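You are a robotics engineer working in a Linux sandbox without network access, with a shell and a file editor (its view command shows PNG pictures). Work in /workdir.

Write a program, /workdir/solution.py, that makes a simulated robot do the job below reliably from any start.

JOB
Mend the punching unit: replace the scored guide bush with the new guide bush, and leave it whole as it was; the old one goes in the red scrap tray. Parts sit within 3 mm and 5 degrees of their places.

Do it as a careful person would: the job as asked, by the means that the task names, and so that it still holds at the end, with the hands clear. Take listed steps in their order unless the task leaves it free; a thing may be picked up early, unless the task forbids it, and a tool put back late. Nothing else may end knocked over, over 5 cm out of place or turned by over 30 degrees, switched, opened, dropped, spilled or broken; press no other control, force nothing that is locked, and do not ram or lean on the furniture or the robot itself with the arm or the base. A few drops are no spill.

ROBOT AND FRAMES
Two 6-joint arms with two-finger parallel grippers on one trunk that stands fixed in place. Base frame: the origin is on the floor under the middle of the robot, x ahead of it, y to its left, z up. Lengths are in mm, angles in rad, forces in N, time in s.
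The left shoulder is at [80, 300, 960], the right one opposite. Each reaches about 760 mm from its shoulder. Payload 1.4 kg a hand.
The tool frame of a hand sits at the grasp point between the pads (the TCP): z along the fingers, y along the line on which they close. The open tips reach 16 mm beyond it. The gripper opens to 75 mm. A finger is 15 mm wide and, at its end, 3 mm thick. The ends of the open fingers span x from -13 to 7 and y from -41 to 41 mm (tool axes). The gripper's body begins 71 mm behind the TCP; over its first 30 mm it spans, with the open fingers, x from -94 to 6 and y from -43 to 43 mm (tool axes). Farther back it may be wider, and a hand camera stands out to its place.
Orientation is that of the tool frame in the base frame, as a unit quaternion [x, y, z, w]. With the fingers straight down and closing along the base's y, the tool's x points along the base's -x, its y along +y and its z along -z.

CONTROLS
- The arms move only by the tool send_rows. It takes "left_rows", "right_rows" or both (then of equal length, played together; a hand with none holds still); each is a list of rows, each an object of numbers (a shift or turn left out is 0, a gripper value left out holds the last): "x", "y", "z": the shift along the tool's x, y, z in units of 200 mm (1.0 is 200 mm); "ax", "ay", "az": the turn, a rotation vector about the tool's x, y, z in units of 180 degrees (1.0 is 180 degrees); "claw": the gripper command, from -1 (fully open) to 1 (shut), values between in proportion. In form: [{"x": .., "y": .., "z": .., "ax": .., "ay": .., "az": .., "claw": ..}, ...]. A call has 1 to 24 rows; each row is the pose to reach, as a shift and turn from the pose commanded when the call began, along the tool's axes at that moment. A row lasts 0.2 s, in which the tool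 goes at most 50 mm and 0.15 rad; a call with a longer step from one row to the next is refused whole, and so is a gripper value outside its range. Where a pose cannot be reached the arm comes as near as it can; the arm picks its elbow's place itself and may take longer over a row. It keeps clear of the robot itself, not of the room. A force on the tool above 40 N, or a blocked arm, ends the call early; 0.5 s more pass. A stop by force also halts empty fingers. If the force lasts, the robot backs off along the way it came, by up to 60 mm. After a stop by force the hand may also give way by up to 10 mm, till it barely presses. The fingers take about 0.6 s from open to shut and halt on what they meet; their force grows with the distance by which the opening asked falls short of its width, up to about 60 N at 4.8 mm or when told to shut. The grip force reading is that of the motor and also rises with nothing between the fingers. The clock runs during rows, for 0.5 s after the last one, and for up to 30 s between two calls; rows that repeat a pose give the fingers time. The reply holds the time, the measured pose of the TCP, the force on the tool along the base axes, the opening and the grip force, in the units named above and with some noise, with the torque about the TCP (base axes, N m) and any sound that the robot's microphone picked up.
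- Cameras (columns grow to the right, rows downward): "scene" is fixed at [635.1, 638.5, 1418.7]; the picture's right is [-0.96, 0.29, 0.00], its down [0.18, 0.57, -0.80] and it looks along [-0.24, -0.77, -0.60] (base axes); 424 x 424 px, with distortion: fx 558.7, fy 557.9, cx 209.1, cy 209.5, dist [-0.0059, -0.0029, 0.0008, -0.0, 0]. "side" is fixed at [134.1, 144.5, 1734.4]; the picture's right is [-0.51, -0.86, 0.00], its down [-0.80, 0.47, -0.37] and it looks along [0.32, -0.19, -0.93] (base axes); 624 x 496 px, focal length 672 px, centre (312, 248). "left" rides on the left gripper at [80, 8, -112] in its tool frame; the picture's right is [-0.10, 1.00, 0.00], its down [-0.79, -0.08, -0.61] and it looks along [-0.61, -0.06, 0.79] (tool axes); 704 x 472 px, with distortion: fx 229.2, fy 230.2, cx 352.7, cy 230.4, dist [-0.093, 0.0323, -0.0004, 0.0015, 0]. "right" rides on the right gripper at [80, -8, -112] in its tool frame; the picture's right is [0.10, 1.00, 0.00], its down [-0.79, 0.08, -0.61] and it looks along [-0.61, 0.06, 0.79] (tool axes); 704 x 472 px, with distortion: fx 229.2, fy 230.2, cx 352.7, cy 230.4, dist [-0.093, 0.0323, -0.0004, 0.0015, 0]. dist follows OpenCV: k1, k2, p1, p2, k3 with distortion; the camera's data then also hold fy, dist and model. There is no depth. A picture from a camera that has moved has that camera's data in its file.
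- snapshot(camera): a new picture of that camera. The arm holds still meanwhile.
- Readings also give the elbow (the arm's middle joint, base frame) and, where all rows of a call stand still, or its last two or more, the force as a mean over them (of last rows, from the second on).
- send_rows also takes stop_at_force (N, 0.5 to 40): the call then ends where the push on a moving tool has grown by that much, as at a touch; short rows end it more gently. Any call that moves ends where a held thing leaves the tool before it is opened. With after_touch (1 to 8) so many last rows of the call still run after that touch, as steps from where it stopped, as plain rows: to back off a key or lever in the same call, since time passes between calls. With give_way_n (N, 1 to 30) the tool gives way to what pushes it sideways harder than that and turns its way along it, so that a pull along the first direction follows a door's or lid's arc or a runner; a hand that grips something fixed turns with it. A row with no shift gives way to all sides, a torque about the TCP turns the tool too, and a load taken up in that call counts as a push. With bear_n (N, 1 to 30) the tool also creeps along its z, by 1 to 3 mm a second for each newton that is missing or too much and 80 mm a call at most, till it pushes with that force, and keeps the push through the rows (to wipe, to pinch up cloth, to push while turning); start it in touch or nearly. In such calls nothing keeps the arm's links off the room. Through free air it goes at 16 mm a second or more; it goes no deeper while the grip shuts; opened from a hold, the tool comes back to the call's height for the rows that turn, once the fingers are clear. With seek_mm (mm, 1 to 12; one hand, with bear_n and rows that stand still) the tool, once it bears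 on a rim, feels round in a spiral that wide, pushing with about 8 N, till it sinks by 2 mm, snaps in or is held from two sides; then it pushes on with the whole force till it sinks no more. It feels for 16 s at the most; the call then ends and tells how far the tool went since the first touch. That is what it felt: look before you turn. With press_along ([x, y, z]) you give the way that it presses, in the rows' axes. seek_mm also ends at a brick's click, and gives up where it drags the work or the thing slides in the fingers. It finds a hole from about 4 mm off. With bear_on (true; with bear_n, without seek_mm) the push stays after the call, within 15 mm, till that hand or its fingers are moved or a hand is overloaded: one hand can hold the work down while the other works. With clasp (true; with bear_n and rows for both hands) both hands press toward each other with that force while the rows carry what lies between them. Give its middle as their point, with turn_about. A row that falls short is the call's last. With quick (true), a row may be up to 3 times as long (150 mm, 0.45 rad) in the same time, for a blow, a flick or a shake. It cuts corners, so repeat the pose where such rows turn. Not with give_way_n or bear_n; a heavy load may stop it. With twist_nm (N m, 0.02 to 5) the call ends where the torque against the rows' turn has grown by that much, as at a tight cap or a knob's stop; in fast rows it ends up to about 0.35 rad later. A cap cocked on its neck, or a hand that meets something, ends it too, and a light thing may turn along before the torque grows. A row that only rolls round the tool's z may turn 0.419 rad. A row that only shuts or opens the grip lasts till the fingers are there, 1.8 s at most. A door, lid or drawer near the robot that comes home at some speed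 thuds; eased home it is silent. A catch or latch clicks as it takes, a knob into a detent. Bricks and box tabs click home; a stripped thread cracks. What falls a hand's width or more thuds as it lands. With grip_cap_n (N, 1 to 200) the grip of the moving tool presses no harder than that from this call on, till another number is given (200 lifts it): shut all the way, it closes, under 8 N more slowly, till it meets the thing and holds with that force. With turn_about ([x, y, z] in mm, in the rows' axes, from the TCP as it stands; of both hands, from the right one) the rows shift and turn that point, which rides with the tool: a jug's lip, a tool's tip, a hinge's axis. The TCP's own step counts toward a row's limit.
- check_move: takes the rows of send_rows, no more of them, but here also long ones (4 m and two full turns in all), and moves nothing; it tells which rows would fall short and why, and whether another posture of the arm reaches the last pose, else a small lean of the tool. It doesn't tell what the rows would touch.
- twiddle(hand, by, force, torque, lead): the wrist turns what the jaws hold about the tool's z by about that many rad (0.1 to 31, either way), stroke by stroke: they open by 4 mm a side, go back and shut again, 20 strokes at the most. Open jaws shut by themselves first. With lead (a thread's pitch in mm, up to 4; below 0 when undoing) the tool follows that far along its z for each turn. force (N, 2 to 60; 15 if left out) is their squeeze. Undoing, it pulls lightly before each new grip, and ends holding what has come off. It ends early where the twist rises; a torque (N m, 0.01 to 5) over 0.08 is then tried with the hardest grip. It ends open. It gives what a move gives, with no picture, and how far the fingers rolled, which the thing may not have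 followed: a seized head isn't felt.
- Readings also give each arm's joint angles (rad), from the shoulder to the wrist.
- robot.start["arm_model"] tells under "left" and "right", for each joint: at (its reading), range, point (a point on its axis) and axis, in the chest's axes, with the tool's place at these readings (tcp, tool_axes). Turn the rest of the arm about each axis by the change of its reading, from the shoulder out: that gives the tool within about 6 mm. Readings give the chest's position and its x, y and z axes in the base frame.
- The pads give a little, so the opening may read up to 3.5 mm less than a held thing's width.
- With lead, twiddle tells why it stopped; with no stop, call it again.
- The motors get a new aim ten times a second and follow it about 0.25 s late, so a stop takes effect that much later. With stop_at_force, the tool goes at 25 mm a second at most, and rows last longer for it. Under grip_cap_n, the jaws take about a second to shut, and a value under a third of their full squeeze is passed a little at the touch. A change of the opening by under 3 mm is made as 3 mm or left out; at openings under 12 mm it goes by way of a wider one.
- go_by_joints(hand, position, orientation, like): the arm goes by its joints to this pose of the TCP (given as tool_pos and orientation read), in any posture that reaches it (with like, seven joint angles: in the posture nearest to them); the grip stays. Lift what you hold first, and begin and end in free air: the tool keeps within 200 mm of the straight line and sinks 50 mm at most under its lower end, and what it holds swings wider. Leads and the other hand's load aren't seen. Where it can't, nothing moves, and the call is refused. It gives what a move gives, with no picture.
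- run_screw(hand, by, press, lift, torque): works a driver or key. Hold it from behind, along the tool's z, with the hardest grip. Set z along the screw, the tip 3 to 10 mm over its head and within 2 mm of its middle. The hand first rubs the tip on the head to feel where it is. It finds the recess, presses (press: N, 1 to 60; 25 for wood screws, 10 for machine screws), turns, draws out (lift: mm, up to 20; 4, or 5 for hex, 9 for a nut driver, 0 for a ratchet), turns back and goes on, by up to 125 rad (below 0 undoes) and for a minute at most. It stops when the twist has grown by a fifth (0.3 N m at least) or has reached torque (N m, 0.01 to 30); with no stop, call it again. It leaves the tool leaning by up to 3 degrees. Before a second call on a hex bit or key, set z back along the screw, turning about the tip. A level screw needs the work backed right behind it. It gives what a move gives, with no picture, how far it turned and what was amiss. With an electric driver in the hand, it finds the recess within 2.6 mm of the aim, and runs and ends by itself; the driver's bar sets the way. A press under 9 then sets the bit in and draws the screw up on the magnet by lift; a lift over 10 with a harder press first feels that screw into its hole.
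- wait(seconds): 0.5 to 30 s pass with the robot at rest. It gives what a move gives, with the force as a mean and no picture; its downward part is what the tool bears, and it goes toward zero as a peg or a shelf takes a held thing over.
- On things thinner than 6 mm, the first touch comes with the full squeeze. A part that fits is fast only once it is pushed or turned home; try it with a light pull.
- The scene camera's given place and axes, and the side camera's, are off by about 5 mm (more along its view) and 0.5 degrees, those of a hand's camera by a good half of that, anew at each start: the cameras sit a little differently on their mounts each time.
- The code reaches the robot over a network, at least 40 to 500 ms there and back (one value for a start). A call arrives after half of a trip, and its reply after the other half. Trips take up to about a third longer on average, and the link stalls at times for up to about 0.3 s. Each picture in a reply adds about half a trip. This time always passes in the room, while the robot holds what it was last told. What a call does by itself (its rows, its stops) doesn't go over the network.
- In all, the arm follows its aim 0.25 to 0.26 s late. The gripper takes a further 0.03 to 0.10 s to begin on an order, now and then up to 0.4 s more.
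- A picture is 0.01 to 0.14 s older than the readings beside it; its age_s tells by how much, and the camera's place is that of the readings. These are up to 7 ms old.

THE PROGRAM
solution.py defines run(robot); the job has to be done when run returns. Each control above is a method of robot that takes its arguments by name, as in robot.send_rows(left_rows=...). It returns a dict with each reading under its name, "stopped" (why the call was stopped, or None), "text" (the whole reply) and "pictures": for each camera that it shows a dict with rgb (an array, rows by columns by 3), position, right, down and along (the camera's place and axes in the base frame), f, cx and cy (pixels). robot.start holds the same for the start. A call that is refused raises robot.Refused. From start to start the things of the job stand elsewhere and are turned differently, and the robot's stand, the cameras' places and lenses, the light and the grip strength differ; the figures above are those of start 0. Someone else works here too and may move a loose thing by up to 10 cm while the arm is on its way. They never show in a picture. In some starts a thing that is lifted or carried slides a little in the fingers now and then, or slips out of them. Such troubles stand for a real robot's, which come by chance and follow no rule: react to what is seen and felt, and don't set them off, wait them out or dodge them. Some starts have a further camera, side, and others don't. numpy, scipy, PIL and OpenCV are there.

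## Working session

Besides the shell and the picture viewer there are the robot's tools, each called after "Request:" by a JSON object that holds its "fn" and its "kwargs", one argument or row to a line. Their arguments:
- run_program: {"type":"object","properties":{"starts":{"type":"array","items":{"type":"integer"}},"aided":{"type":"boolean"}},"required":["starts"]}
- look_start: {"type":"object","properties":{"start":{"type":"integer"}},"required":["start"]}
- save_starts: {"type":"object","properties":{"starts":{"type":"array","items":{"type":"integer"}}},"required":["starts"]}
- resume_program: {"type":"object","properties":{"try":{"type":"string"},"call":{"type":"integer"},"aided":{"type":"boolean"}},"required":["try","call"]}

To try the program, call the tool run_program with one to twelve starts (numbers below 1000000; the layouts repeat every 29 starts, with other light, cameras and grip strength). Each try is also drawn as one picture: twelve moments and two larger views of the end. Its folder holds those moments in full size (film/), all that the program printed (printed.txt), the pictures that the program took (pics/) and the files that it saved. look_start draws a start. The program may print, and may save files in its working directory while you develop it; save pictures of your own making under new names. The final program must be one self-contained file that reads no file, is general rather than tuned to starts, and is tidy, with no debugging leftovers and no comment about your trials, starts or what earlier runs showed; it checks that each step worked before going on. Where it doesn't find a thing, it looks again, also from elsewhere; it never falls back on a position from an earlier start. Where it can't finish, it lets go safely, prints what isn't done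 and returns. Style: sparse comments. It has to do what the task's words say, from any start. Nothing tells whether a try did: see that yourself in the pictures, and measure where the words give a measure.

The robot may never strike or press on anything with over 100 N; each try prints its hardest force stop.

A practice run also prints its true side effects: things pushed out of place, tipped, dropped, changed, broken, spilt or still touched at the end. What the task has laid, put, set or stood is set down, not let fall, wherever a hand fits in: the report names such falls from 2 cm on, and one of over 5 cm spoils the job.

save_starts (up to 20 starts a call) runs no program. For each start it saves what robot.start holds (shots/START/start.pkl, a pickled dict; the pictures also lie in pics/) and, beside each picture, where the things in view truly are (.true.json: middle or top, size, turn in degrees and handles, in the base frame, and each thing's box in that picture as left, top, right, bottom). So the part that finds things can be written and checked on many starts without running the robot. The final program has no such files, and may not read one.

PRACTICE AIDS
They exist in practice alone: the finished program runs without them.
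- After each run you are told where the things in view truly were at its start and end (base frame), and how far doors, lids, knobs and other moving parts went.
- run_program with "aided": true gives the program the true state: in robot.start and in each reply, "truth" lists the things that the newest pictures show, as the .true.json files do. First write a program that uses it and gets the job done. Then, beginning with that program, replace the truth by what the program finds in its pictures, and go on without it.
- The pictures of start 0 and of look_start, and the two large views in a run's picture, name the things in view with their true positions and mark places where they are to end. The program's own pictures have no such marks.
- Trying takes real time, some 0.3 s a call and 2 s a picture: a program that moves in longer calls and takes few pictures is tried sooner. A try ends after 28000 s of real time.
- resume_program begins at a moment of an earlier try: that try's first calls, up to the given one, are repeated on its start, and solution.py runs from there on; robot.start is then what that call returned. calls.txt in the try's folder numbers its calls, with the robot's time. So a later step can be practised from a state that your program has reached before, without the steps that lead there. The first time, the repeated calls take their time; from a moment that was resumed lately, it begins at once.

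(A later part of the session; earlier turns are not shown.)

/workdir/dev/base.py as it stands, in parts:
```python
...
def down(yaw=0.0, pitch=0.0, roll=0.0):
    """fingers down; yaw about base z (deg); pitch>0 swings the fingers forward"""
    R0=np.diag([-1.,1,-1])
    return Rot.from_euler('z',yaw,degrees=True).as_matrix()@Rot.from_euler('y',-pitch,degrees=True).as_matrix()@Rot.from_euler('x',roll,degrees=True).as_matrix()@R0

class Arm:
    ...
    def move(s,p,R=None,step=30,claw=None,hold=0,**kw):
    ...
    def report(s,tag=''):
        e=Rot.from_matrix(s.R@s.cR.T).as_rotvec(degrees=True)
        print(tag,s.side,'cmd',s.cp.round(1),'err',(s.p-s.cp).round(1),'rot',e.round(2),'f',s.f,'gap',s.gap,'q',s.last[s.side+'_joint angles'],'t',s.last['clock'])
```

View /tmp/a.png

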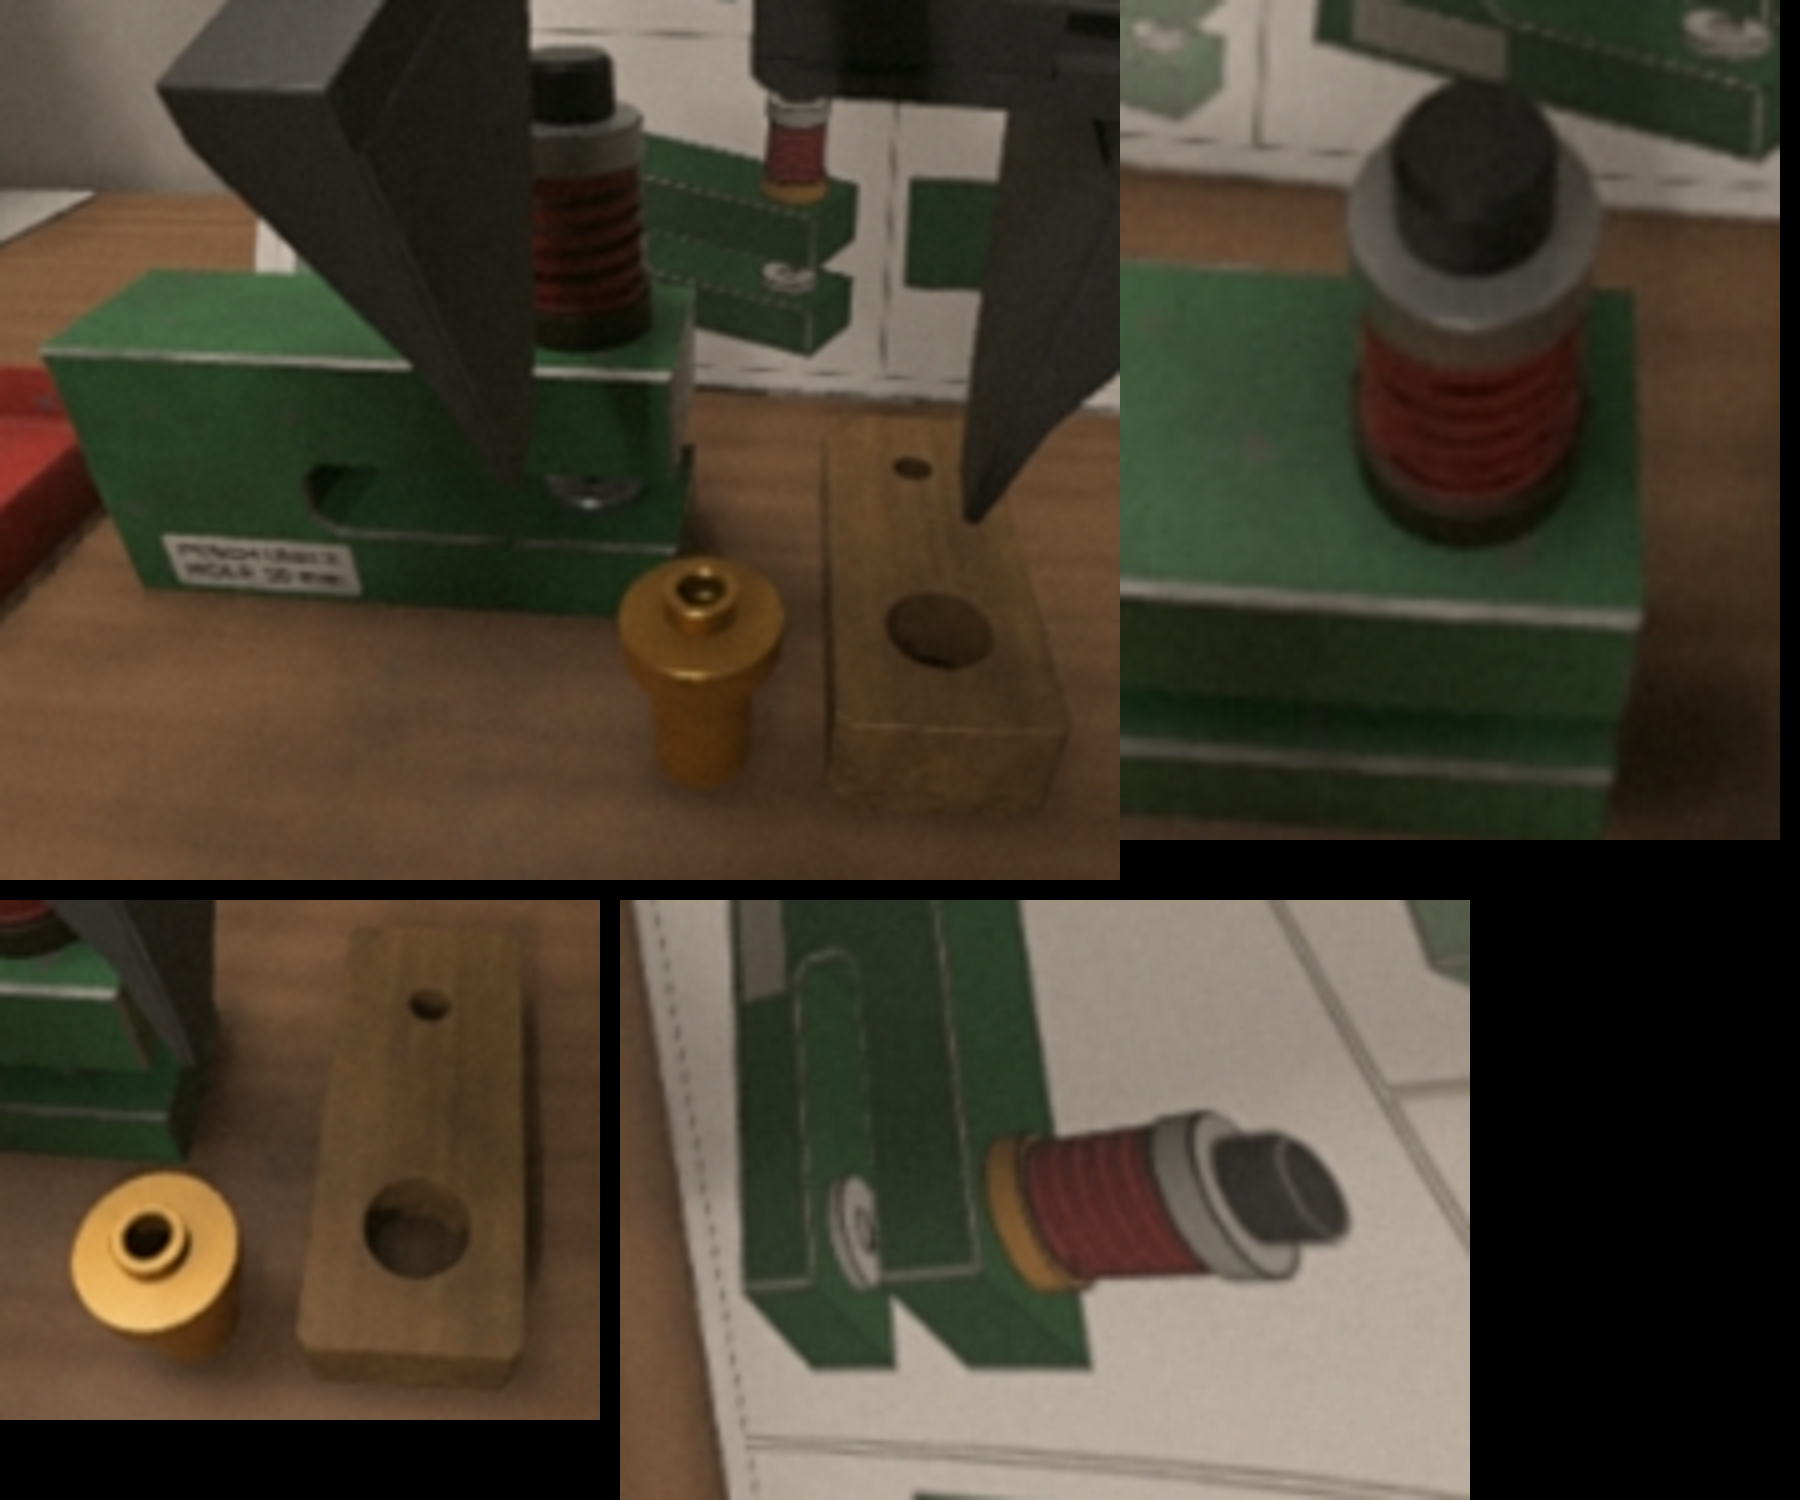

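View /tmp/b.png

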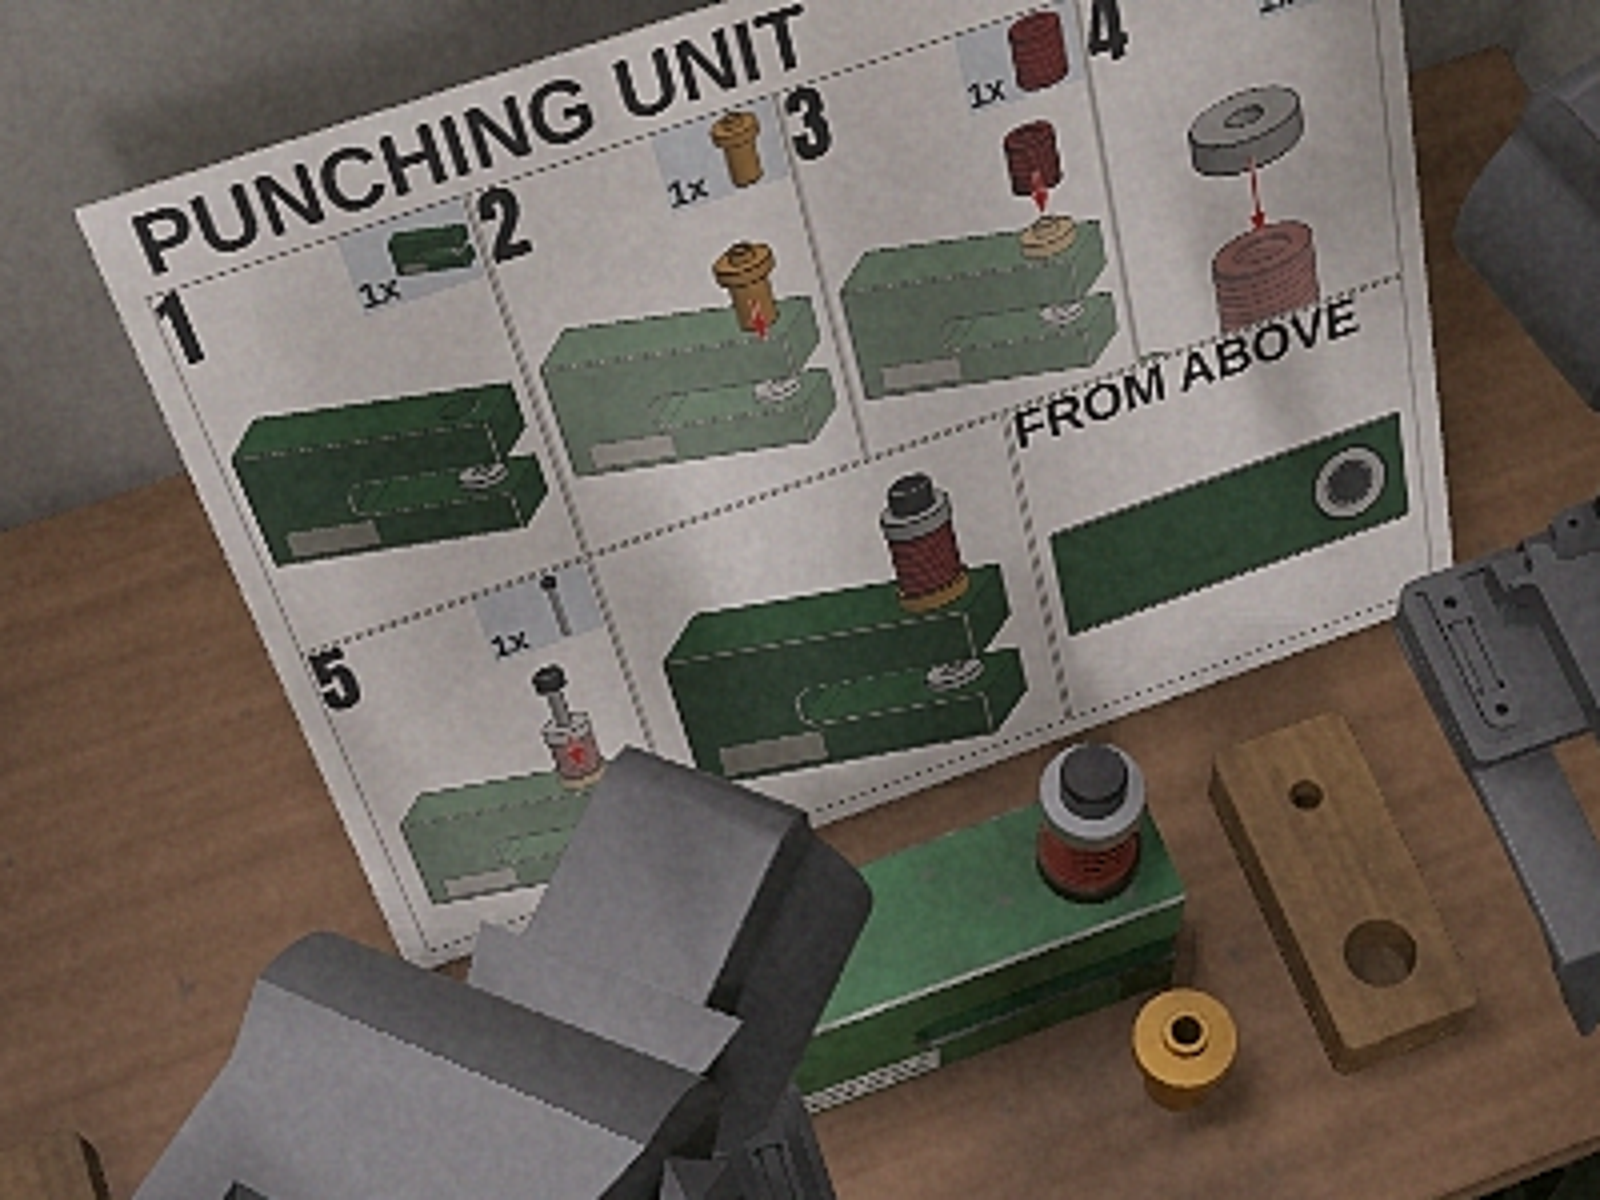

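```bash
cd /workdir
cat > dev/kin.py <<'E'
import numpy as np
from scipy.spatial.transform import Rotation as Rot
J=[0,1,3,4,5,6]
def rod(v):
    a=np.linalg.norm(v)
    if a<1e-12: return np.eye(3)
    x,y,z=v/a; K=np.array([[0,-z,y],[z,0,-x],[-y,x,0]])
    return np.eye(3)+np.sin(a)*K+(1-np.cos(a))*K@K
def rlog(R): return Rot.from_matrix(R).as_rotvec()
class Kin:
    def __init__(s,m,chest=(0,0,960.)):
        s.q0=np.array(m['at'])[J]; s.lim=np.array(m['range'])[J]
        s.pt=np.array(m['point'])[J]+chest; s.ax=np.array(m['axis'])[J]; s.ax/=np.linalg.norm(s.ax,axis=1)[:,None]
        s.tcp=np.array(m['tcp'])+chest
        s.R0=Rot.from_matrix(np.array(m['tool_axes']).T).as_matrix()
    def fk(s,q,full=False):
        R=np.eye(3); t=np.zeros(3); P=[];A=[]
        for i in range(6):
            P.append(R@s.pt[i]+t); A.append(R@s.ax[i])
            Ri=rod(s.ax[i]*(q[i]-s.q0[i]))
            t=t+R@(s.pt[i]-Ri@s.pt[i]); R=R@Ri
        p=R@s.tcp+t
        if not full: return p,R@s.R0
        P=np.array(P);A=np.array(A)
        return p,R@s.R0,np.vstack([np.cross(A,p-P).T,A.T]),P,A
    def ik(s,p,R,q=None):
        q=(s.q0 if q is None else q).copy()
        for it in range(60):
            p1,R1,Jc,_,_=s.fk(q,True)
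            e=np.r_[p-p1,200*rlog(R@R1.T)]
            if np.linalg.norm(e)<1e-3: break
            Jc[3:]*=200
            dq=np.linalg.solve(Jc.T@Jc+4*np.eye(6),Jc.T@e)
            q=np.clip(q+dq*min(1,0.4/np.abs(dq).max()),s.lim[:,0],s.lim[:,1])
        return q,np.linalg.norm(e)
E
python3 - <<'E'
import sys; sys.path.insert(0,'dev')
import pickle,numpy as np
from kin import *; from base import down
np.set_printoptions(precision=3,suppress=True,linewidth=160)
for s in range(0,40,3):
    st=pickle.load(open(f'shots/{s}/start.pkl','rb'))
    out=[]
    for side in ['right']:
        c=st['pictures'][side]; R=Rot.from_quat(st[side+'_orientation']).as_matrix()
        print(s,c['rgb'].shape,c['f'],c['cx'],c['cy'],c.get('dist'),c.get('model'),(R.T@(c['position']-st[side+'_tool_pos'])).round(1),R.T@c['along'],R.T@c['right'], st['pictures']['scene']['rgb'].shape,st['pictures']['scene'].get('model'))
st=pickle.load(open('shots/0/start.pkl','rb'))
K=Kin(st['arm_model']['right'])
L=pickle.load(open('runs/004_start0/log.pkl','rb'))
for l in L:
    r=l[2]; q=np.array(r['right_joint angles'])[J]; p,R=K.fk(q)
    print(l[0],p-r['right_tool_pos'],np.degrees(rlog(R@Rot.from_quat(r['right_orientation']).as_matrix().T)))
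for r in (200,250,300,350,400,460,500,560,600):
    for z in (755,830,900,980):
        ok=[]
        for pitch in range(-60,91,5):
            q,e=K.ik(np.array([60+r,-300,z]),down(0,pitch))
            if e<0.1 and (q>K.lim[:,0]+.05).all() and (q<K.lim[:,1]-.05).all() and q[2]>0.4: ok.append(pitch)
        print('r',r,'z',z,(min(ok),max(ok)) if ok else None,end=' | ')
    print()
E
```

```text
0 (472, 704, 3) 229.2 352.7 230.4 [-0.093  0.032 -0.     0.002  0.   ] radial [  80.5   -8.4 -111.6] [-0.609  0.059  0.791] [0.097 0.995 0.   ] (424, 424, 3) radial
3 (472, 704, 3) 229.2 352.7 230.4 [-0.093  0.032 -0.     0.002  0.   ] radial [  81.4   -7.3 -111.5] [-0.609  0.061  0.791] [ 0.097  0.995 -0.001] (424, 424, 3) radial
6 (472, 704, 3) 229.2 352.7 230.4 [-0.093  0.032 -0.     0.002  0.   ] radial [  80.    -8.6 -111.5] [-0.609  0.059  0.791] [0.097 0.995 0.   ] (424, 424, 3) radial
9 (472, 704, 3) 229.2 352.7 230.4 [-0.093  0.032 -0.     0.002  0.   ] radial [  79.6   -7.3 -111.5] [-0.61   0.059  0.79 ] [0.098 0.995 0.001] (424, 424, 3) radial
12 (472, 704, 3) 229.2 352.7 230.4 [-0.093  0.032 -0.     0.002  0.   ] radial [  80.1   -8.6 -111.3] [-0.608  0.06   0.791] [ 0.098  0.995 -0.001] (424, 424, 3) radial
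15 (472, 704, 3) 229.2 352.7 230.4 [-0.093  0.032 -0.     0.002  0.   ] radial [  79.6   -7.3 -111.4] [-0.609  0.059  0.791] [0.097 0.995 0.001] (424, 424, 3) radial
18 (472, 704, 3) 229.2 352.7 230.4 [-0.093  0.032 -0.     0.002  0.   ] radial [  80.9   -7.6 -111.5] [-0.609  0.058  0.791] [0.097 0.995 0.002] (424, 424, 3) radial
21 (472, 704, 3) 229.2 352.7 230.4 [-0.093  0.032 -0.     0.002  0.   ] radial [  79.4   -7.1 -111.3] [-0.609  0.059  0.791] [0.096 0.995 0.   ] (424, 424, 3) radial
24 (472, 704, 3) 229.2 352.7 230.4 [-0.093  0.032 -0.     0.002  0.   ] radial [  79.3   -8.6 -111.7] [-0.608  0.061  0.791] [ 0.098  0.995 -0.001] (424, 424, 3) radial
27 (472, 704, 3) 229.2 352.7 230.4 [-0.093  0.032 -0.     0.002  0.   ] radial [  80.3   -8.6 -111.5] [-0.61   0.062  0.79 ] [ 0.098  0.995 -0.003] (424, 424, 3) radial
30 (472, 704, 3) 229.2 352.7 230.4 [-0.093  0.032 -0.     0.002  0.   ] radial [  79.7   -7.4 -111.6] [-0.608  0.061  0.791] [ 0.098  0.995 -0.001] (424, 424, 3) radial
33 (472, 704, 3) 229.2 352.7 230.4 [-0.093  0.032 -0.     0.002  0.   ] radial [  80.2   -7.4 -111.7] [-0.608  0.06   0.792] [ 0.096  0.995 -0.001] (424, 424, 3) radial
36 (472, 704, 3) 229.2 352.7 230.4 [-0.093  0.032 -0.     0.002  0.   ] radial [  79.1   -8.2 -111.5] [-0.61  0.06  0.79] [ 0.096  0.995 -0.001] (424, 424, 3) radial
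39 (472, 704, 3) 229.2 352.7 230.4 [-0.093  0.032 -0.     0.002  0.   ] radial [  81.    -7.9 -111.4] [-0.61   0.059  0.79 ] [ 0.095  0.995 -0.   ] (424, 424, 3) radial
a [-0.162 -0.206 -0.241] [-0.053  0.116  0.004]
b [-0.081 -0.572 -0.1  ] [ 0.014  0.044 -0.051]
leaf [ 0.065 -0.401  0.281] [-0.003  0.004  0.023]
c [ 0.062 -0.663 -0.336] [-0.111  0.103 -0.005]
d [0.362 0.194 0.766] [ 0.086 -0.116 -0.023]
e [-0.164  0.229  0.017] [-0.005 -0.01   0.017]
f [0.343 0.422 0.544] [-0.029 -0.028 -0.055]
g [ 0.042  0.072 -0.442] [-0.039  0.121  0.012]
h [ 0.384  0.142 -0.092] [-0.109  0.016  0.024]
i [ 0.255 -0.278 -0.641] [-0.065 -0.04  -0.112]
j [-0.192  0.044  0.296] [-0.017  0.043  0.011]
r 200 z 755 (-60, 30) | r 200 z 830 (-50, 40) | r 200 z 900 (-35, 60) | r 200 z 980 (-10, 70) | 
r 250 z 755 (-45, 40) | r 250 z 830 (-40, 45) | r 250 z 900 (-25, 60) | r 250 z 980 (-10, 80) | 
r 300 z 755 (-35, 55) | r 300 z 830 (-30, 60) | r 300 z 900 (-20, 65) | r 300 z 980 (-5, 80) | 
r 350 z 755 (-30, 60) | r 350 z 830 (-20, 70) | r 350 z 900 (-15, 80) | r 350 z 980 (0, 90) | 
r 400 z 755 (-20, 65) | r 400 z 830 (-15, 75) | r 400 z 900 (-5, 80) | r 400 z 980 (5, 90) | 
r 460 z 755 (-5, 70) | r 460 z 830 (0, 80) | r 460 z 900 (5, 85) | r 460 z 980 (15, 90) | 
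r 500 z 755 (5, 75) | r 500 z 830 (10, 80) | r 500 z 900 (15, 90) | r 500 z 980 (20, 90) | 
r 560 z 755 (20, 85) | r 560 z 830 (20, 90) | r 560 z 900 (25, 90) | r 560 z 980 (35, 90) | 
r 600 z 755 (30, 90) | r 600 z 830 (30, 90) | r 600 z 900 (35, 90) | r 600 z 980 (45, 90) | 
```

```bash
cd /workdir; cat > dev/e2.py <<'E'
def run(robot):
    A=Arm(robot,'right'); log=[]; steps=[]
    def snap(tag):
        r=robot.snapshot(camera='right'); A.report(tag); log.append((tag,r,A.last,A.cp.copy(),A.cR.copy()))
        return r
    def go(p,R,tag=None,**kw):
        r=A.move(p,R,**kw)
        if 'out of reach' in r['text']: print('OUT OF REACH',tag)
        steps.append((tag,r,A.cp.copy(),A.cR.copy()))
        if tag: snap(tag)
    for i,(p,y,t) in enumerate([([400,-100,980],20,15),([470,-100,980],20,25),([470,-110,930],20,20),([450,-100,920],0,20),([470,-80,930],45,20),([440,-110,880],20,20),([430,-100,850],20,20),
                    ([430,-100,870],20,35),([430,-40,850],30,10),([430,30,870],35,20),([430,-40,900],0,20),([430,-200,900],10,20),([463,-215,850],10,20),([440,-280,830],10,20),([440,-280,930],30,30),([470,-110,930],20,20),([470,-110,980],20,20),([470,-110,930],20,20)]):
        go(p,down(y,t),f'v{i}')
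    R=down(20,20); p=np.array([440,-110,930.])
    go(p,R)
    for ax in range(3):
        for sg in (1,-1,-1,1):
            for k in range(4):
                p=p.copy(); p[ax]+=2*sg
                go(p,R); A.report(f'step{ax}')
            snap(f's{ax}')
    pickle.dump((log,steps),open('log.pkl','wb'))
E
cat dev/base.py dev/e2.py > solution.py
```

```text
(no output)
```

Request:
{"fn": "run_program", "kwargs": {
  "starts": [0,1,3,7]
}}

```text
start 0: the program ran to its end; ended at 75 s after 97 calls; force stops 0; side effects: none; picture: runs/005_start0/film.png
truly, at the start (base frame, mm): guide bush middle [415.0, -159.0, 767.0], turned -17.0 degrees; stripper spring middle [483.0, -122.0, 849.0], turned -90.0 degrees; spring collar middle [483.0, -122.0, 871.0], turned -90.0 degrees; headed punch middle [483.0, -122.0, 838.0], turned -90.0 degrees; scored guide bush middle [483.0, -122.0, 811.0], turned -90.0 degrees; red scrap tray top [473.0, 100.0, 744.0], turned -90.0 degrees; blue plug gauge middle [425.0, 297.0, 773.0], turned -90.0 degrees; green plug gauge middle [449.0, 253.0, 773.0], turned -90.0 degrees; white plug gauge middle [473.0, 297.0, 773.0], turned -90.0 degrees; tool block middle [463.0, -215.0, 755.0], turned -90.0 degrees; red plug gauge middle [497.0, 253.0, 773.0], turned -90.0 degrees; gauge block middle [473.0, 275.0, 751.0], turned -90.0 degrees; yellow plug gauge middle [521.0, 297.0, 773.0], turned -90.0 degrees; punching unit frame middle [483.0, -66.0, 781.0], turned -90.0 degrees; stamped bracket middle [417.0, 470.0, 751.0], turned -90.0 degrees; scrap tray middle [473.0, 100.0, 754.0], turned -90.0 degrees
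truly, at the end (base frame, mm): guide bush middle [415.0, -159.0, 767.0], turned -17.0 degrees; stripper spring middle [483.0, -122.0, 849.0], turned -90.0 degrees; spring collar middle [483.0, -121.0, 871.0], turned -91.0 degrees; headed punch middle [483.0, -121.0, 838.0], turned -93.0 degrees; scored guide bush middle [483.0, -122.0, 812.0], turned -90.0 degrees; red scrap tray top [473.0, 100.0, 744.0], turned -90.0 degrees; punching unit frame middle [483.0, -66.0, 781.0], turned -90.0 degrees; tool block middle [463.0, -215.0, 755.0], turned -90.0 degrees; leaflet middle [678.0, -166.0, 873.0], turned -92.0 degrees; blue plug gauge middle [425.0, 297.0, 773.0], turned -90.0 degrees; scrap tray middle [473.0, 100.0, 754.0], turned -90.0 degrees; green plug gauge middle [449.0, 253.0, 773.0], turned -90.0 degrees; white plug gauge middle [473.0, 297.0, 773.0], turned -90.0 degrees; red plug gauge middle [497.0, 253.0, 773.0], turned -90.0 degrees; gauge block middle [473.0, 275.0, 751.0], turned -90.0 degrees; yellow plug gauge middle [521.0, 297.0, 773.0], turned -90.0 degrees
0.443, 0.0, 1.457, 0.897, 1.611, 0.108] t 63.5
step2 right cmd [ 440. -110.  936.] err [-0.2 -1.3 -1.5] rot [-0.19  0.2   0.09] f [-1.1 -1.  -1. ] gap 74.9 q [0.466, 0.443, 0.0, 1.459, 0.897, 1.611, 0.108] t 64.5
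step2 right cmd [ 440. -110.  934.] err [-0.2 -1.4  0.6] rot [-0.19  0.2   0.09] f [ 1.   1.6 -0.3] gap 74.9 q [0.466, 0.443, 0.0, 1.459, 0.897, 1.611, 0.108] t 65.4
step2 right cmd [ 440. -110.  932.] err [ 0.5 -0.9  1.9] rot [-0.06  0.11  0.11] f [2.2 1.3 1.5] gap 74.9 q [0.466, 0.443, 0.0, 1.461, 0.892, 1.611, 0.108] t 66.2
step2 right cmd [ 440. -110.  930.] err [ 0.2 -0.9  2.9] rot [-0.04 -0.    0.1 ] f [1.7 1.3 1.6] gap 74.9 q [0.466, 0.443, 0.0, 1.466, 0.887, 1.611, 0.108] t 67.0
s2 right cmd [ 440. -110.  930.] err [ 0.2 -0.9  2.9] rot [-0.04 -0.    0.1 ] f [1.7 1.3 1.6] gap 74.9 q [0.466, 0.443, 0.0, 1.466, 0.887, 1.611, 0.108] t 67.0
step2 right cmd [ 440. -110.  928.] err [-0.2 -1.   3. ] rot [-0.17  0.09  0.09] f [1.8 0.7 1.1] gap 74.9 q [0.466, 0.443, 0.0, 1.473, 0.88, 1.611, 0.11] t 68.1
step2 right cmd [ 440. -110.  926.] err [ 1.  -0.4  4.5] rot [ 0.12 -0.22  0.14] f [0.4 0.1 0.7] gap 74.9 q [0.466, 0.443, 0.0, 1.475, 0.871, 1.611, 0.11] t 68.9
step2 right cmd [ 440. -110.  924.] err [ 0.8 -0.3  4.8] rot [ 0.14 -0.34  0.13] f [ 1.2 -0.5  1.9] gap 74.9 q [0.468, 0.443, 0.0, 1.482, 0.864, 1.611, 0.11] t 69.9
step2 right cmd [ 440. -110.  922.] err [ 0.7 -0.6  4. ] rot [ 0.12 -0.22  0.14] f [1.3 0.5 0.8] gap 74.9 q [0.466, 0.443, 0.0, 1.492, 0.853, 1.611, 0.108] t 70.8
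s2 right cmd [ 440. -110.  922.] err [ 0.7 -0.6  4. ] rot [ 0.12 -0.22  0.14] f [1.3 0.5 0.8] gap 74.9 q [0.466, 0.443, 0.0, 1.492, 0.853, 1.611, 0.108] t 70.8
step2 right cmd [ 440. -110.  924.] err [ 0.5 -0.5  2.1] rot [ 0.12 -0.22  0.14] f [-0.9 -0.2  0. ] gap 74.9 q [0.466, 0.443, 0.0, 1.492, 0.855, 1.611, 0.11] t 71.8
step2 right cmd [ 440. -110.  926.] err [ 0.5 -0.5  0.2] rot [ 0.12 -0.22  0.14] f [ 0.3  0.5 -1.2] gap 74.9 q [0.466, 0.443, 0.0, 1.492, 0.855, 1.611, 0.11] t 72.7
step2 right cmd [ 440. -110.  928.] err [ 0.  -0.8 -1.8] rot [-0.02 -0.11  0.1 ] f [-0.6 -0.6 -0.1] gap 74.9 q [0.466, 0.443, 0.0, 1.492, 0.859, 1.611, 0.11] t 73.5
step2 right cmd [ 440. -110.  930.] err [ 0.  -1.4 -2.9] rot [-0.02  0.   -0.01] f [ 1.4  1.  -0.5] gap 74.9 q [0.466, 0.443, 0.0, 1.491, 0.862, 1.611, 0.108] t 74.4
s2 right cmd [ 440. -110.  930.] err [ 0.  -1.4 -2.9] rot [-0.02  0.   -0.01] f [ 1.4  1.  -0.5] gap 74.9 q [0.466, 0.443, 0.0, 1.491, 0.862, 1.611, 0.108] t 74.4

start 1: the program ran to its end; ended at 88 s after 97 calls; force stops 0; side effects: none; picture: runs/005_start1/film.png
truly, at the start (base frame, mm): guide bush middle [489.0, -293.0, 767.0], turned -157.0 degrees; stripper spring middle [483.0, -122.0, 849.0], turned -90.0 degrees; spring collar middle [483.0, -122.0, 871.0], turned -90.0 degrees; headed punch middle [483.0, -122.0, 838.0], turned -90.0 degrees; scored guide bush middle [483.0, -122.0, 811.0], turned -90.0 degrees; red scrap tray top [473.0, 100.0, 744.0], turned -90.0 degrees; tool block middle [463.0, -215.0, 755.0], turned -90.0 degrees; punching unit frame middle [483.0, -66.0, 781.0], turned -90.0 degrees; scrap tray middle [473.0, 100.0, 754.0], turned -90.0 degrees; green plug gauge middle [449.0, 253.0, 773.0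], turned -90.0 degrees; blue plug gauge middle [425.0, 297.0, 773.0], turned -90.0 degrees; red plug gauge middle [497.0, 253.0, 773.0], turned -90.0 degrees; white plug gauge middle [473.0, 297.0, 773.0], turned -90.0 degrees; gauge block middle [473.0, 275.0, 751.0], turned -90.0 degrees; yellow plug gauge middle [521.0, 297.0, 773.0], turned -90.0 degrees; leaflet middle [680.0, -69.0, 873.0], turned -86.0 degrees
truly, at the end (base frame, mm): guide bush middle [489.0, -293.0, 767.0], turned -157.0 degrees; stripper spring middle [483.0, -122.0, 849.0], turned -90.0 degrees; spring collar middle [483.0, -122.0, 871.0], turned -90.0 degrees; headed punch middle [483.0, -122.0, 838.0], turned -90.0 degrees; scored guide bush middle [483.0, -122.0, 812.0], turned -90.0 degrees; red scrap tray top [473.0, 100.0, 744.0], turned -90.0 degrees; punching unit frame middle [483.0, -67.0, 781.0], turned -90.0 degrees; tool block middle [463.0, -215.0, 755.0], turned -90.0 degrees; leaflet middle [680.0, -69.0, 873.0], turned -86.0 degrees; scrap tray middle [473.0, 100.0, 754.0], turned -90.0 degrees; green plug gauge middle [449.0, 253.0, 773.0], turned -90.0 degrees; blue plug gauge middle [425.0, 297.0, 773.0], turned -90.0 degrees; red plug gauge middle [497.0, 253.0, 773.0], turned -90.0 degrees; white plug gauge middle [473.0, 297.0, 773.0], turned -90.0 degrees; gauge block middle [473.0, 275.0, 751.0], turned -90.0 degrees; yellow plug gauge middle [521.0, 297.0, 773.0], turned -90.0 degrees
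 75.0 q [0.449, 0.45, 0.0, 1.454, 0.911, 1.609, 0.099] t 74.8
step2 right cmd [ 440. -110.  936.] err [ 0.9 -8.1 -3.2] rot [-0.61  0.97 -0.32] f [-2.6 -2.6 -1.5] gap 75.0 q [0.45, 0.45, 0.0, 1.454, 0.911, 1.609, 0.101] t 76.2
step2 right cmd [ 440. -110.  934.] err [ 0.9 -8.1 -1.2] rot [-0.61  0.97 -0.32] f [ 0.9 -0.4  0.5] gap 75.0 q [0.45, 0.45, 0.0, 1.454, 0.909, 1.609, 0.101] t 77.2
step2 right cmd [ 440. -110.  932.] err [ 0.3 -8.3  0.2] rot [-0.63  1.08 -0.31] f [ 0.  -0.8  0.2] gap 75.0 q [0.45, 0.45, 0.0, 1.456, 0.909, 1.609, 0.101] t 78.1
step2 right cmd [ 440. -110.  930.] err [ 0.1 -8.5  1.4] rot [-0.63  1.08 -0.31] f [1.8 0.3 1.9] gap 75.0 q [0.45, 0.45, 0.0, 1.459, 0.908, 1.609, 0.101] t 79.1
s2 right cmd [ 440. -110.  930.] err [ 0.1 -8.5  1.4] rot [-0.63  1.08 -0.31] f [1.8 0.3 1.9] gap 75.0 q [0.45, 0.45, 0.0, 1.459, 0.908, 1.609, 0.101] t 79.1
step2 right cmd [ 440. -110.  928.] err [-0.7 -8.6  1. ] rot [-0.63  1.2  -0.42] f [1.9 0.4 1.1] gap 75.0 q [0.45, 0.45, 0.0, 1.47, 0.899, 1.609, 0.101] t 80.5
step2 right cmd [ 440. -110.  926.] err [-1.1 -8.5  0.9] rot [-0.67  1.3  -0.31] f [2.1 0.7 0.5] gap 75.0 q [0.45, 0.449, 0.0, 1.478, 0.89, 1.609, 0.101] t 81.5
step2 right cmd [ 440. -110.  924.] err [-0.5 -8.5  1.5] rot [-0.63  1.08 -0.31] f [1.6 0.  2.1] gap 75.0 q [0.45, 0.45, 0.0, 1.484, 0.883, 1.609, 0.101] t 82.5
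step2 right cmd [ 440. -110.  922.] err [-0.5 -8.5  1.5] rot [-0.63  1.08 -0.31] f [ 0.2 -0.5  2.1] gap 75.0 q [0.45, 0.45, 0.0, 1.491, 0.874, 1.609, 0.101] t 83.4
s2 right cmd [ 440. -110.  922.] err [-0.5 -8.5  1.5] rot [-0.63  1.08 -0.31] f [ 0.2 -0.5  2.1] gap 75.0 q [0.45, 0.45, 0.0, 1.491, 0.874, 1.609, 0.101] t 83.4
step2 right cmd [ 440. -110.  924.] err [-0.6 -8.4 -0.4] rot [-0.63  1.08 -0.31] f [-0.7 -0.2 -0.2] gap 75.0 q [0.45, 0.45, 0.0, 1.491, 0.874, 1.609, 0.101] t 84.8
step2 right cmd [ 440. -110.  926.] err [-0.7 -8.4 -2.1] rot [-0.59  0.97 -0.43] f [ 0.   0.7 -0.5] gap 75.0 q [0.45, 0.449, 0.0, 1.491, 0.874, 1.609, 0.101] t 85.8
step2 right cmd [ 440. -110.  928.] err [-0.7 -8.5 -4.1] rot [-0.63  1.08 -0.31] f [-1.5 -1.3 -1.8] gap 75.0 q [0.45, 0.45, 0.0, 1.489, 0.876, 1.609, 0.101] t 86.7
step2 right cmd [ 440. -110.  930.] err [-0.9 -8.5 -5.4] rot [-0.63  1.08 -0.31] f [-2.  -1.1 -1.1] gap 75.0 q [0.45, 0.449, 0.0, 1.487, 0.881, 1.609, 0.101] t 87.7
s2 right cmd [ 440. -110.  930.] err [-0.9 -8.5 -5.4] rot [-0.63  1.08 -0.31] f [-2.  -1.1 -1.1] gap 75.0 q [0.45, 0.449, 0.0, 1.487, 0.881, 1.609, 0.101] t 87.7

start 3: the program ran to its end; ended at 89 s after 97 calls; force stops 0; side effects: none; picture: runs/005_start3/film.png
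truly, at the start (base frame, mm): guide bush middle [549.0, -209.0, 767.0], turned 80.0 degrees; stripper spring middle [483.0, -122.0, 849.0], turned -90.0 degrees; spring collar middle [483.0, -122.0, 871.0], turned -90.0 degrees; headed punch middle [483.0, -122.0, 838.0], turned -90.0 degrees; scored guide bush middle [483.0, -122.0, 811.0], turned -90.0 degrees; red scrap tray top [473.0, 100.0, 744.0], turned -90.0 degrees; tool block middle [463.0, -215.0, 755.0], turned -90.0 degrees; punching unit frame middle [483.0, -66.0, 781.0], turned -90.0 degrees; scrap tray middle [473.0, 100.0, 754.0], turned -90.0 degrees; green plug gauge middle [449.0, 253.0, 773.0], turned -90.0 degrees; blue plug gauge middle [425.0, 297.0, 773.0], turned -90.0 degrees; red plug gauge middle [497.0, 253.0, 773.0], turned -90.0 degrees; white plug gauge middle [473.0, 297.0, 773.0], turned -90.0 degrees; gauge block middle [473.0, 275.0, 751.0], turned -90.0 degrees; yellow plug gauge middle [521.0, 297.0, 773.0], turned -90.0 degrees
truly, at the end (base frame, mm): guide bush middle [549.0, -209.0, 767.0], turned 80.0 degrees; stripper spring middle [483.0, -121.0, 849.0], turned -90.0 degrees; spring collar middle [483.0, -121.0, 871.0], turned -90.0 degrees; headed punch middle [483.0, -121.0, 838.0], turned -91.0 degrees; scored guide bush middle [483.0, -122.0, 812.0], turned -90.0 degrees; red scrap tray top [473.0, 100.0, 744.0], turned -90.0 degrees; punching unit frame middle [483.0, -66.0, 781.0], turned -90.0 degrees; tool block middle [463.0, -215.0, 755.0], turned -90.0 degrees; leaflet middle [695.0, -80.0, 873.0], turned -91.0 degrees; scrap tray middle [473.0, 100.0, 754.0], turned -90.0 degrees; green plug gauge middle [449.0, 253.0, 773.0], turned -90.0 degrees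; blue plug gauge middle [425.0, 297.0, 773.0], turned -90.0 degrees; red plug gauge middle [497.0, 253.0, 773.0], turned -90.0 degrees; white plug gauge middle [473.0, 297.0, 773.0], turned -90.0 degrees; gauge block middle [473.0, 275.0, 751.0], turned -90.0 degrees; yellow plug gauge middle [521.0, 297.0, 773.0], turned -90.0 degrees
0.445, 0.0, 1.456, 0.913, 1.606, 0.105] t 75.3
step2 right cmd [ 440. -110.  936.] err [-0.8 -6.8 -2.4] rot [-0.38  1.01 -0.28] f [-0.7 -0.4 -0.9] gap 75.0 q [0.454, 0.447, 0.0, 1.456, 0.913, 1.607, 0.105] t 76.8
step2 right cmd [ 440. -110.  934.] err [-0.8 -6.7 -0.4] rot [-0.38  1.01 -0.28] f [-0.9 -0.5  0. ] gap 75.0 q [0.454, 0.447, 0.0, 1.456, 0.913, 1.607, 0.105] t 77.8
step2 right cmd [ 440. -110.  932.] err [-0.7 -6.5  1.5] rot [-0.36  0.9  -0.28] f [3.5 1.4 1.9] gap 75.0 q [0.454, 0.445, 0.0, 1.456, 0.911, 1.607, 0.105] t 78.8
step2 right cmd [ 440. -110.  930.] err [ 0.2 -6.4  2.8] rot [-0.21  0.81 -0.37] f [1.8 0.6 1.2] gap 75.0 q [0.452, 0.447, 0.0, 1.459, 0.904, 1.606, 0.105] t 79.8
s2 right cmd [ 440. -110.  930.] err [ 0.2 -6.4  2.8] rot [-0.21  0.81 -0.37] f [1.8 0.6 1.2] gap 75.0 q [0.452, 0.447, 0.0, 1.459, 0.904, 1.606, 0.105] t 79.8
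step2 right cmd [ 440. -110.  928.] err [-0.5 -6.6  2.7] rot [-0.25  0.92 -0.26] f [3.2 1.3 0.6] gap 75.0 q [0.454, 0.447, 0.0, 1.47, 0.895, 1.607, 0.105] t 81.2
step2 right cmd [ 440. -110.  926.] err [-0.3 -6.7  3.4] rot [-0.34  0.9  -0.39] f [1.3 0.2 0.8] gap 75.0 q [0.454, 0.447, 0.0, 1.473, 0.892, 1.607, 0.105] t 82.2
step2 right cmd [ 440. -110.  924.] err [-0.5 -6.8  3.4] rot [-0.34  0.9  -0.39] f [3.9 2.6 2.1] gap 75.0 q [0.452, 0.447, 0.0, 1.482, 0.881, 1.607, 0.105] t 83.1
step2 right cmd [ 440. -110.  922.] err [-0.7 -6.8  2.8] rot [-0.34  0.9  -0.39] f [2.1 0.4 1.1] gap 75.0 q [0.454, 0.447, 0.0, 1.491, 0.874, 1.607, 0.105] t 84.1
s2 right cmd [ 440. -110.  922.] err [-0.7 -6.8  2.8] rot [-0.34  0.9  -0.39] f [2.1 0.4 1.1] gap 75.0 q [0.454, 0.447, 0.0, 1.491, 0.874, 1.607, 0.105] t 84.1
step2 right cmd [ 440. -110.  924.] err [-0.8 -6.7  0.8] rot [-0.36  0.9  -0.28] f [-1.  -0.9 -0.3] gap 75.0 q [0.454, 0.447, 0.0, 1.491, 0.874, 1.607, 0.105] t 85.5
step2 right cmd [ 440. -110.  926.] err [-0.7 -6.9 -1.1] rot [-0.34  0.9  -0.39] f [-1.1 -1.1 -0.9] gap 75.0 q [0.454, 0.447, 0.0, 1.489, 0.874, 1.607, 0.105] t 86.5
step2 right cmd [ 440. -110.  928.] err [-1.  -6.7 -1.7] rot [-0.36  0.9  -0.28] f [-1.7 -1.2 -2.1] gap 75.0 q [0.454, 0.447, 0.0, 1.485, 0.88, 1.607, 0.105] t 87.5
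step2 right cmd [ 440. -110.  930.] err [-1.1 -6.9 -2.4] rot [-0.36  0.9  -0.28] f [-2.5 -1.4 -1.2] gap 75.0 q [0.454, 0.447, 0.0, 1.48, 0.887, 1.606, 0.105] t 88.5
s2 right cmd [ 440. -110.  930.] err [-1.1 -6.9 -2.4] rot [-0.36  0.9  -0.28] f [-2.5 -1.4 -1.2] gap 75.0 q [0.454, 0.447, 0.0, 1.48, 0.887, 1.606, 0.105] t 88.5

start 7: the program ran to its end; ended at 100 s after 97 calls; force stops 0; side effects: none; picture: runs/005_start7/film.png
truly, at the start (base frame, mm): guide bush middle [403.0, -129.0, 767.0], turned 112.0 degrees; stripper spring middle [483.0, -122.0, 849.0], turned -90.0 degrees; spring collar middle [483.0, -122.0, 871.0], turned -90.0 degrees; headed punch middle [483.0, -122.0, 838.0], turned -90.0 degrees; scored guide bush middle [483.0, -122.0, 811.0], turned -90.0 degrees; red scrap tray top [473.0, 100.0, 744.0], turned -90.0 degrees; tool block middle [463.0, -215.0, 755.0], turned -90.0 degrees; punching unit frame middle [483.0, -66.0, 781.0], turned -90.0 degrees; scrap tray middle [473.0, 100.0, 754.0], turned -90.0 degrees; green plug gauge middle [449.0, 253.0, 773.0], turned -90.0 degrees; blue plug gauge middle [425.0, 297.0, 773.0], turned -90.0 degrees; red plug gauge middle [497.0, 253.0, 773.0], turned -90.0 degrees; white plug gauge middle [473.0, 297.0, 773.0], turned -90.0 degrees; gauge block middle [473.0, 275.0, 751.0], turned -90.0 degrees; leaflet middle [662.0, -140.0, 873.0], turned -89.0 degrees; yellow plug gauge middle [521.0, 297.0, 773.0], turned -90.0 degrees
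truly, at the end (base frame, mm): guide bush middle [403.0, -129.0, 767.0], turned 112.0 degrees; stripper spring middle [483.0, -121.0, 849.0], turned -90.0 degrees; spring collar middle [483.0, -121.0, 871.0], turned -90.0 degrees; headed punch middle [483.0, -121.0, 838.0], turned -91.0 degrees; scored guide bush middle [483.0, -122.0, 812.0], turned -90.0 degrees; red scrap tray top [473.0, 100.0, 744.0], turned -90.0 degrees; punching unit frame middle [483.0, -66.0, 781.0], turned -90.0 degrees; tool block middle [463.0, -215.0, 755.0], turned -90.0 degrees; leaflet middle [662.0, -140.0, 873.0], turned -89.0 degrees; scrap tray middle [473.0, 100.0, 754.0], turned -90.0 degrees; green plug gauge middle [449.0, 253.0, 773.0], turned -90.0 degrees; blue plug gauge middle [425.0, 297.0, 773.0], turned -90.0 degrees; red plug gauge middle [497.0, 253.0, 773.0], turned -90.0 degrees; white plug gauge middle [473.0, 297.0, 773.0], turned -90.0 degrees; gauge block middle [473.0, 275.0, 751.0], turned -90.0 degrees; yellow plug gauge middle [521.0, 297.0, 773.0], turned -90.0 degrees
 right cmd [ 440. -110.  936.] err [  0.  -30.   -3.9] rot [-2.13  3.92 -2.  ] f [0.3 0.5 0.2] gap 75.0 q [0.405, 0.466, 0.0, 1.426, 0.979, 1.606, 0.084] t 85.9
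step2 right cmd [ 440. -110.  934.] err [ -0.1 -29.9  -2.1] rot [-2.13  3.92 -2.  ] f [1.1 0.3 1.4] gap 75.0 q [0.405, 0.468, 0.0, 1.426, 0.979, 1.607, 0.084] t 87.0
step2 right cmd [ 440. -110.  932.] err [ -1.1 -30.1  -1.1] rot [-2.17  4.16 -2.01] f [2.  0.5 0.7] gap 75.0 q [0.405, 0.468, 0.0, 1.429, 0.977, 1.607, 0.084] t 88.0
step2 right cmd [ 440. -110.  930.] err [ -2.5 -30.5  -2.4] rot [-2.21  4.38 -2.01] f [ 1.2 -0.7  1.1] gap 75.0 q [0.405, 0.466, 0.0, 1.442, 0.97, 1.607, 0.086] t 89.1
s2 right cmd [ 440. -110.  930.] err [ -2.5 -30.5  -2.4] rot [-2.21  4.38 -2.01] f [ 1.2 -0.7  1.1] gap 75.0 q [0.405, 0.466, 0.0, 1.442, 0.97, 1.607, 0.086] t 89.1
step2 right cmd [ 440. -110.  928.] err [ -2.1 -30.3  -1.3] rot [-2.3   4.25 -2.03] f [-1.2 -0.6  0.4] gap 75.0 q [0.405, 0.468, 0.0, 1.443, 0.967, 1.607, 0.086] t 90.8
step2 right cmd [ 440. -110.  926.] err [ -1.4 -29.9   0.3] rot [-2.17  4.16 -2.01] f [0.3 0.5 1.5] gap 75.0 q [0.405, 0.468, 0.0, 1.447, 0.96, 1.607, 0.086] t 91.8
step2 right cmd [ 440. -110.  924.] err [ -2.6 -30.4  -1.8] rot [-2.3   4.25 -2.03] f [2.4 0.  0.9] gap 75.0 q [0.407, 0.468, 0.0, 1.463, 0.948, 1.607, 0.086] t 92.9
step2 right cmd [ 440. -110.  922.] err [ -2.1 -30.2  -0.2] rot [-2.19  4.27 -2.01] f [ 1.4 -0.4  0.8] gap 75.0 q [0.407, 0.468, 0.0, 1.464, 0.944, 1.607, 0.086] t 94.0
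s2 right cmd [ 440. -110.  922.] err [ -2.1 -30.2  -0.2] rot [-2.19  4.27 -2.01] f [ 1.4 -0.4  0.8] gap 75.0 q [0.407, 0.468, 0.0, 1.464, 0.944, 1.607, 0.086] t 94.0
step2 right cmd [ 440. -110.  924.] err [ -2.3 -30.2  -2. ] rot [-2.17  4.16 -2.01] f [3.8 0.6 1. ] gap 75.0 q [0.407, 0.466, 0.0, 1.464, 0.944, 1.607, 0.086] t 95.7
step2 right cmd [ 440. -110.  926.] err [ -2.2 -30.2  -4.2] rot [-2.19  4.27 -2.01] f [-1.2 -0.6  1. ] gap 75.0 q [0.407, 0.468, 0.0, 1.464, 0.946, 1.607, 0.086] t 96.8
step2 right cmd [ 440. -110.  928.] err [ -2.1 -30.4  -6. ] rot [-2.19  4.27 -2.01] f [-2.2 -1.2 -0.9] gap 75.0 q [0.405, 0.468, 0.0, 1.463, 0.946, 1.607, 0.086] t 97.8
step2 right cmd [ 440. -110.  930.] err [ -1.2 -29.5  -5.6] rot [-2.15  4.05 -2.02] f [-2.2 -1.3 -2.2] gap 75.0 q [0.407, 0.468, 0.0, 1.456, 0.949, 1.607, 0.086] t 98.9
s2 right cmd [ 440. -110.  930.] err [ -1.2 -29.5  -5.6] rot [-2.15  4.05 -2.02] f [-2.2 -1.3 -2.2] gap 75.0 q [0.407, 0.468, 0.0, 1.456, 0.949, 1.607, 0.086] t 98.9
```

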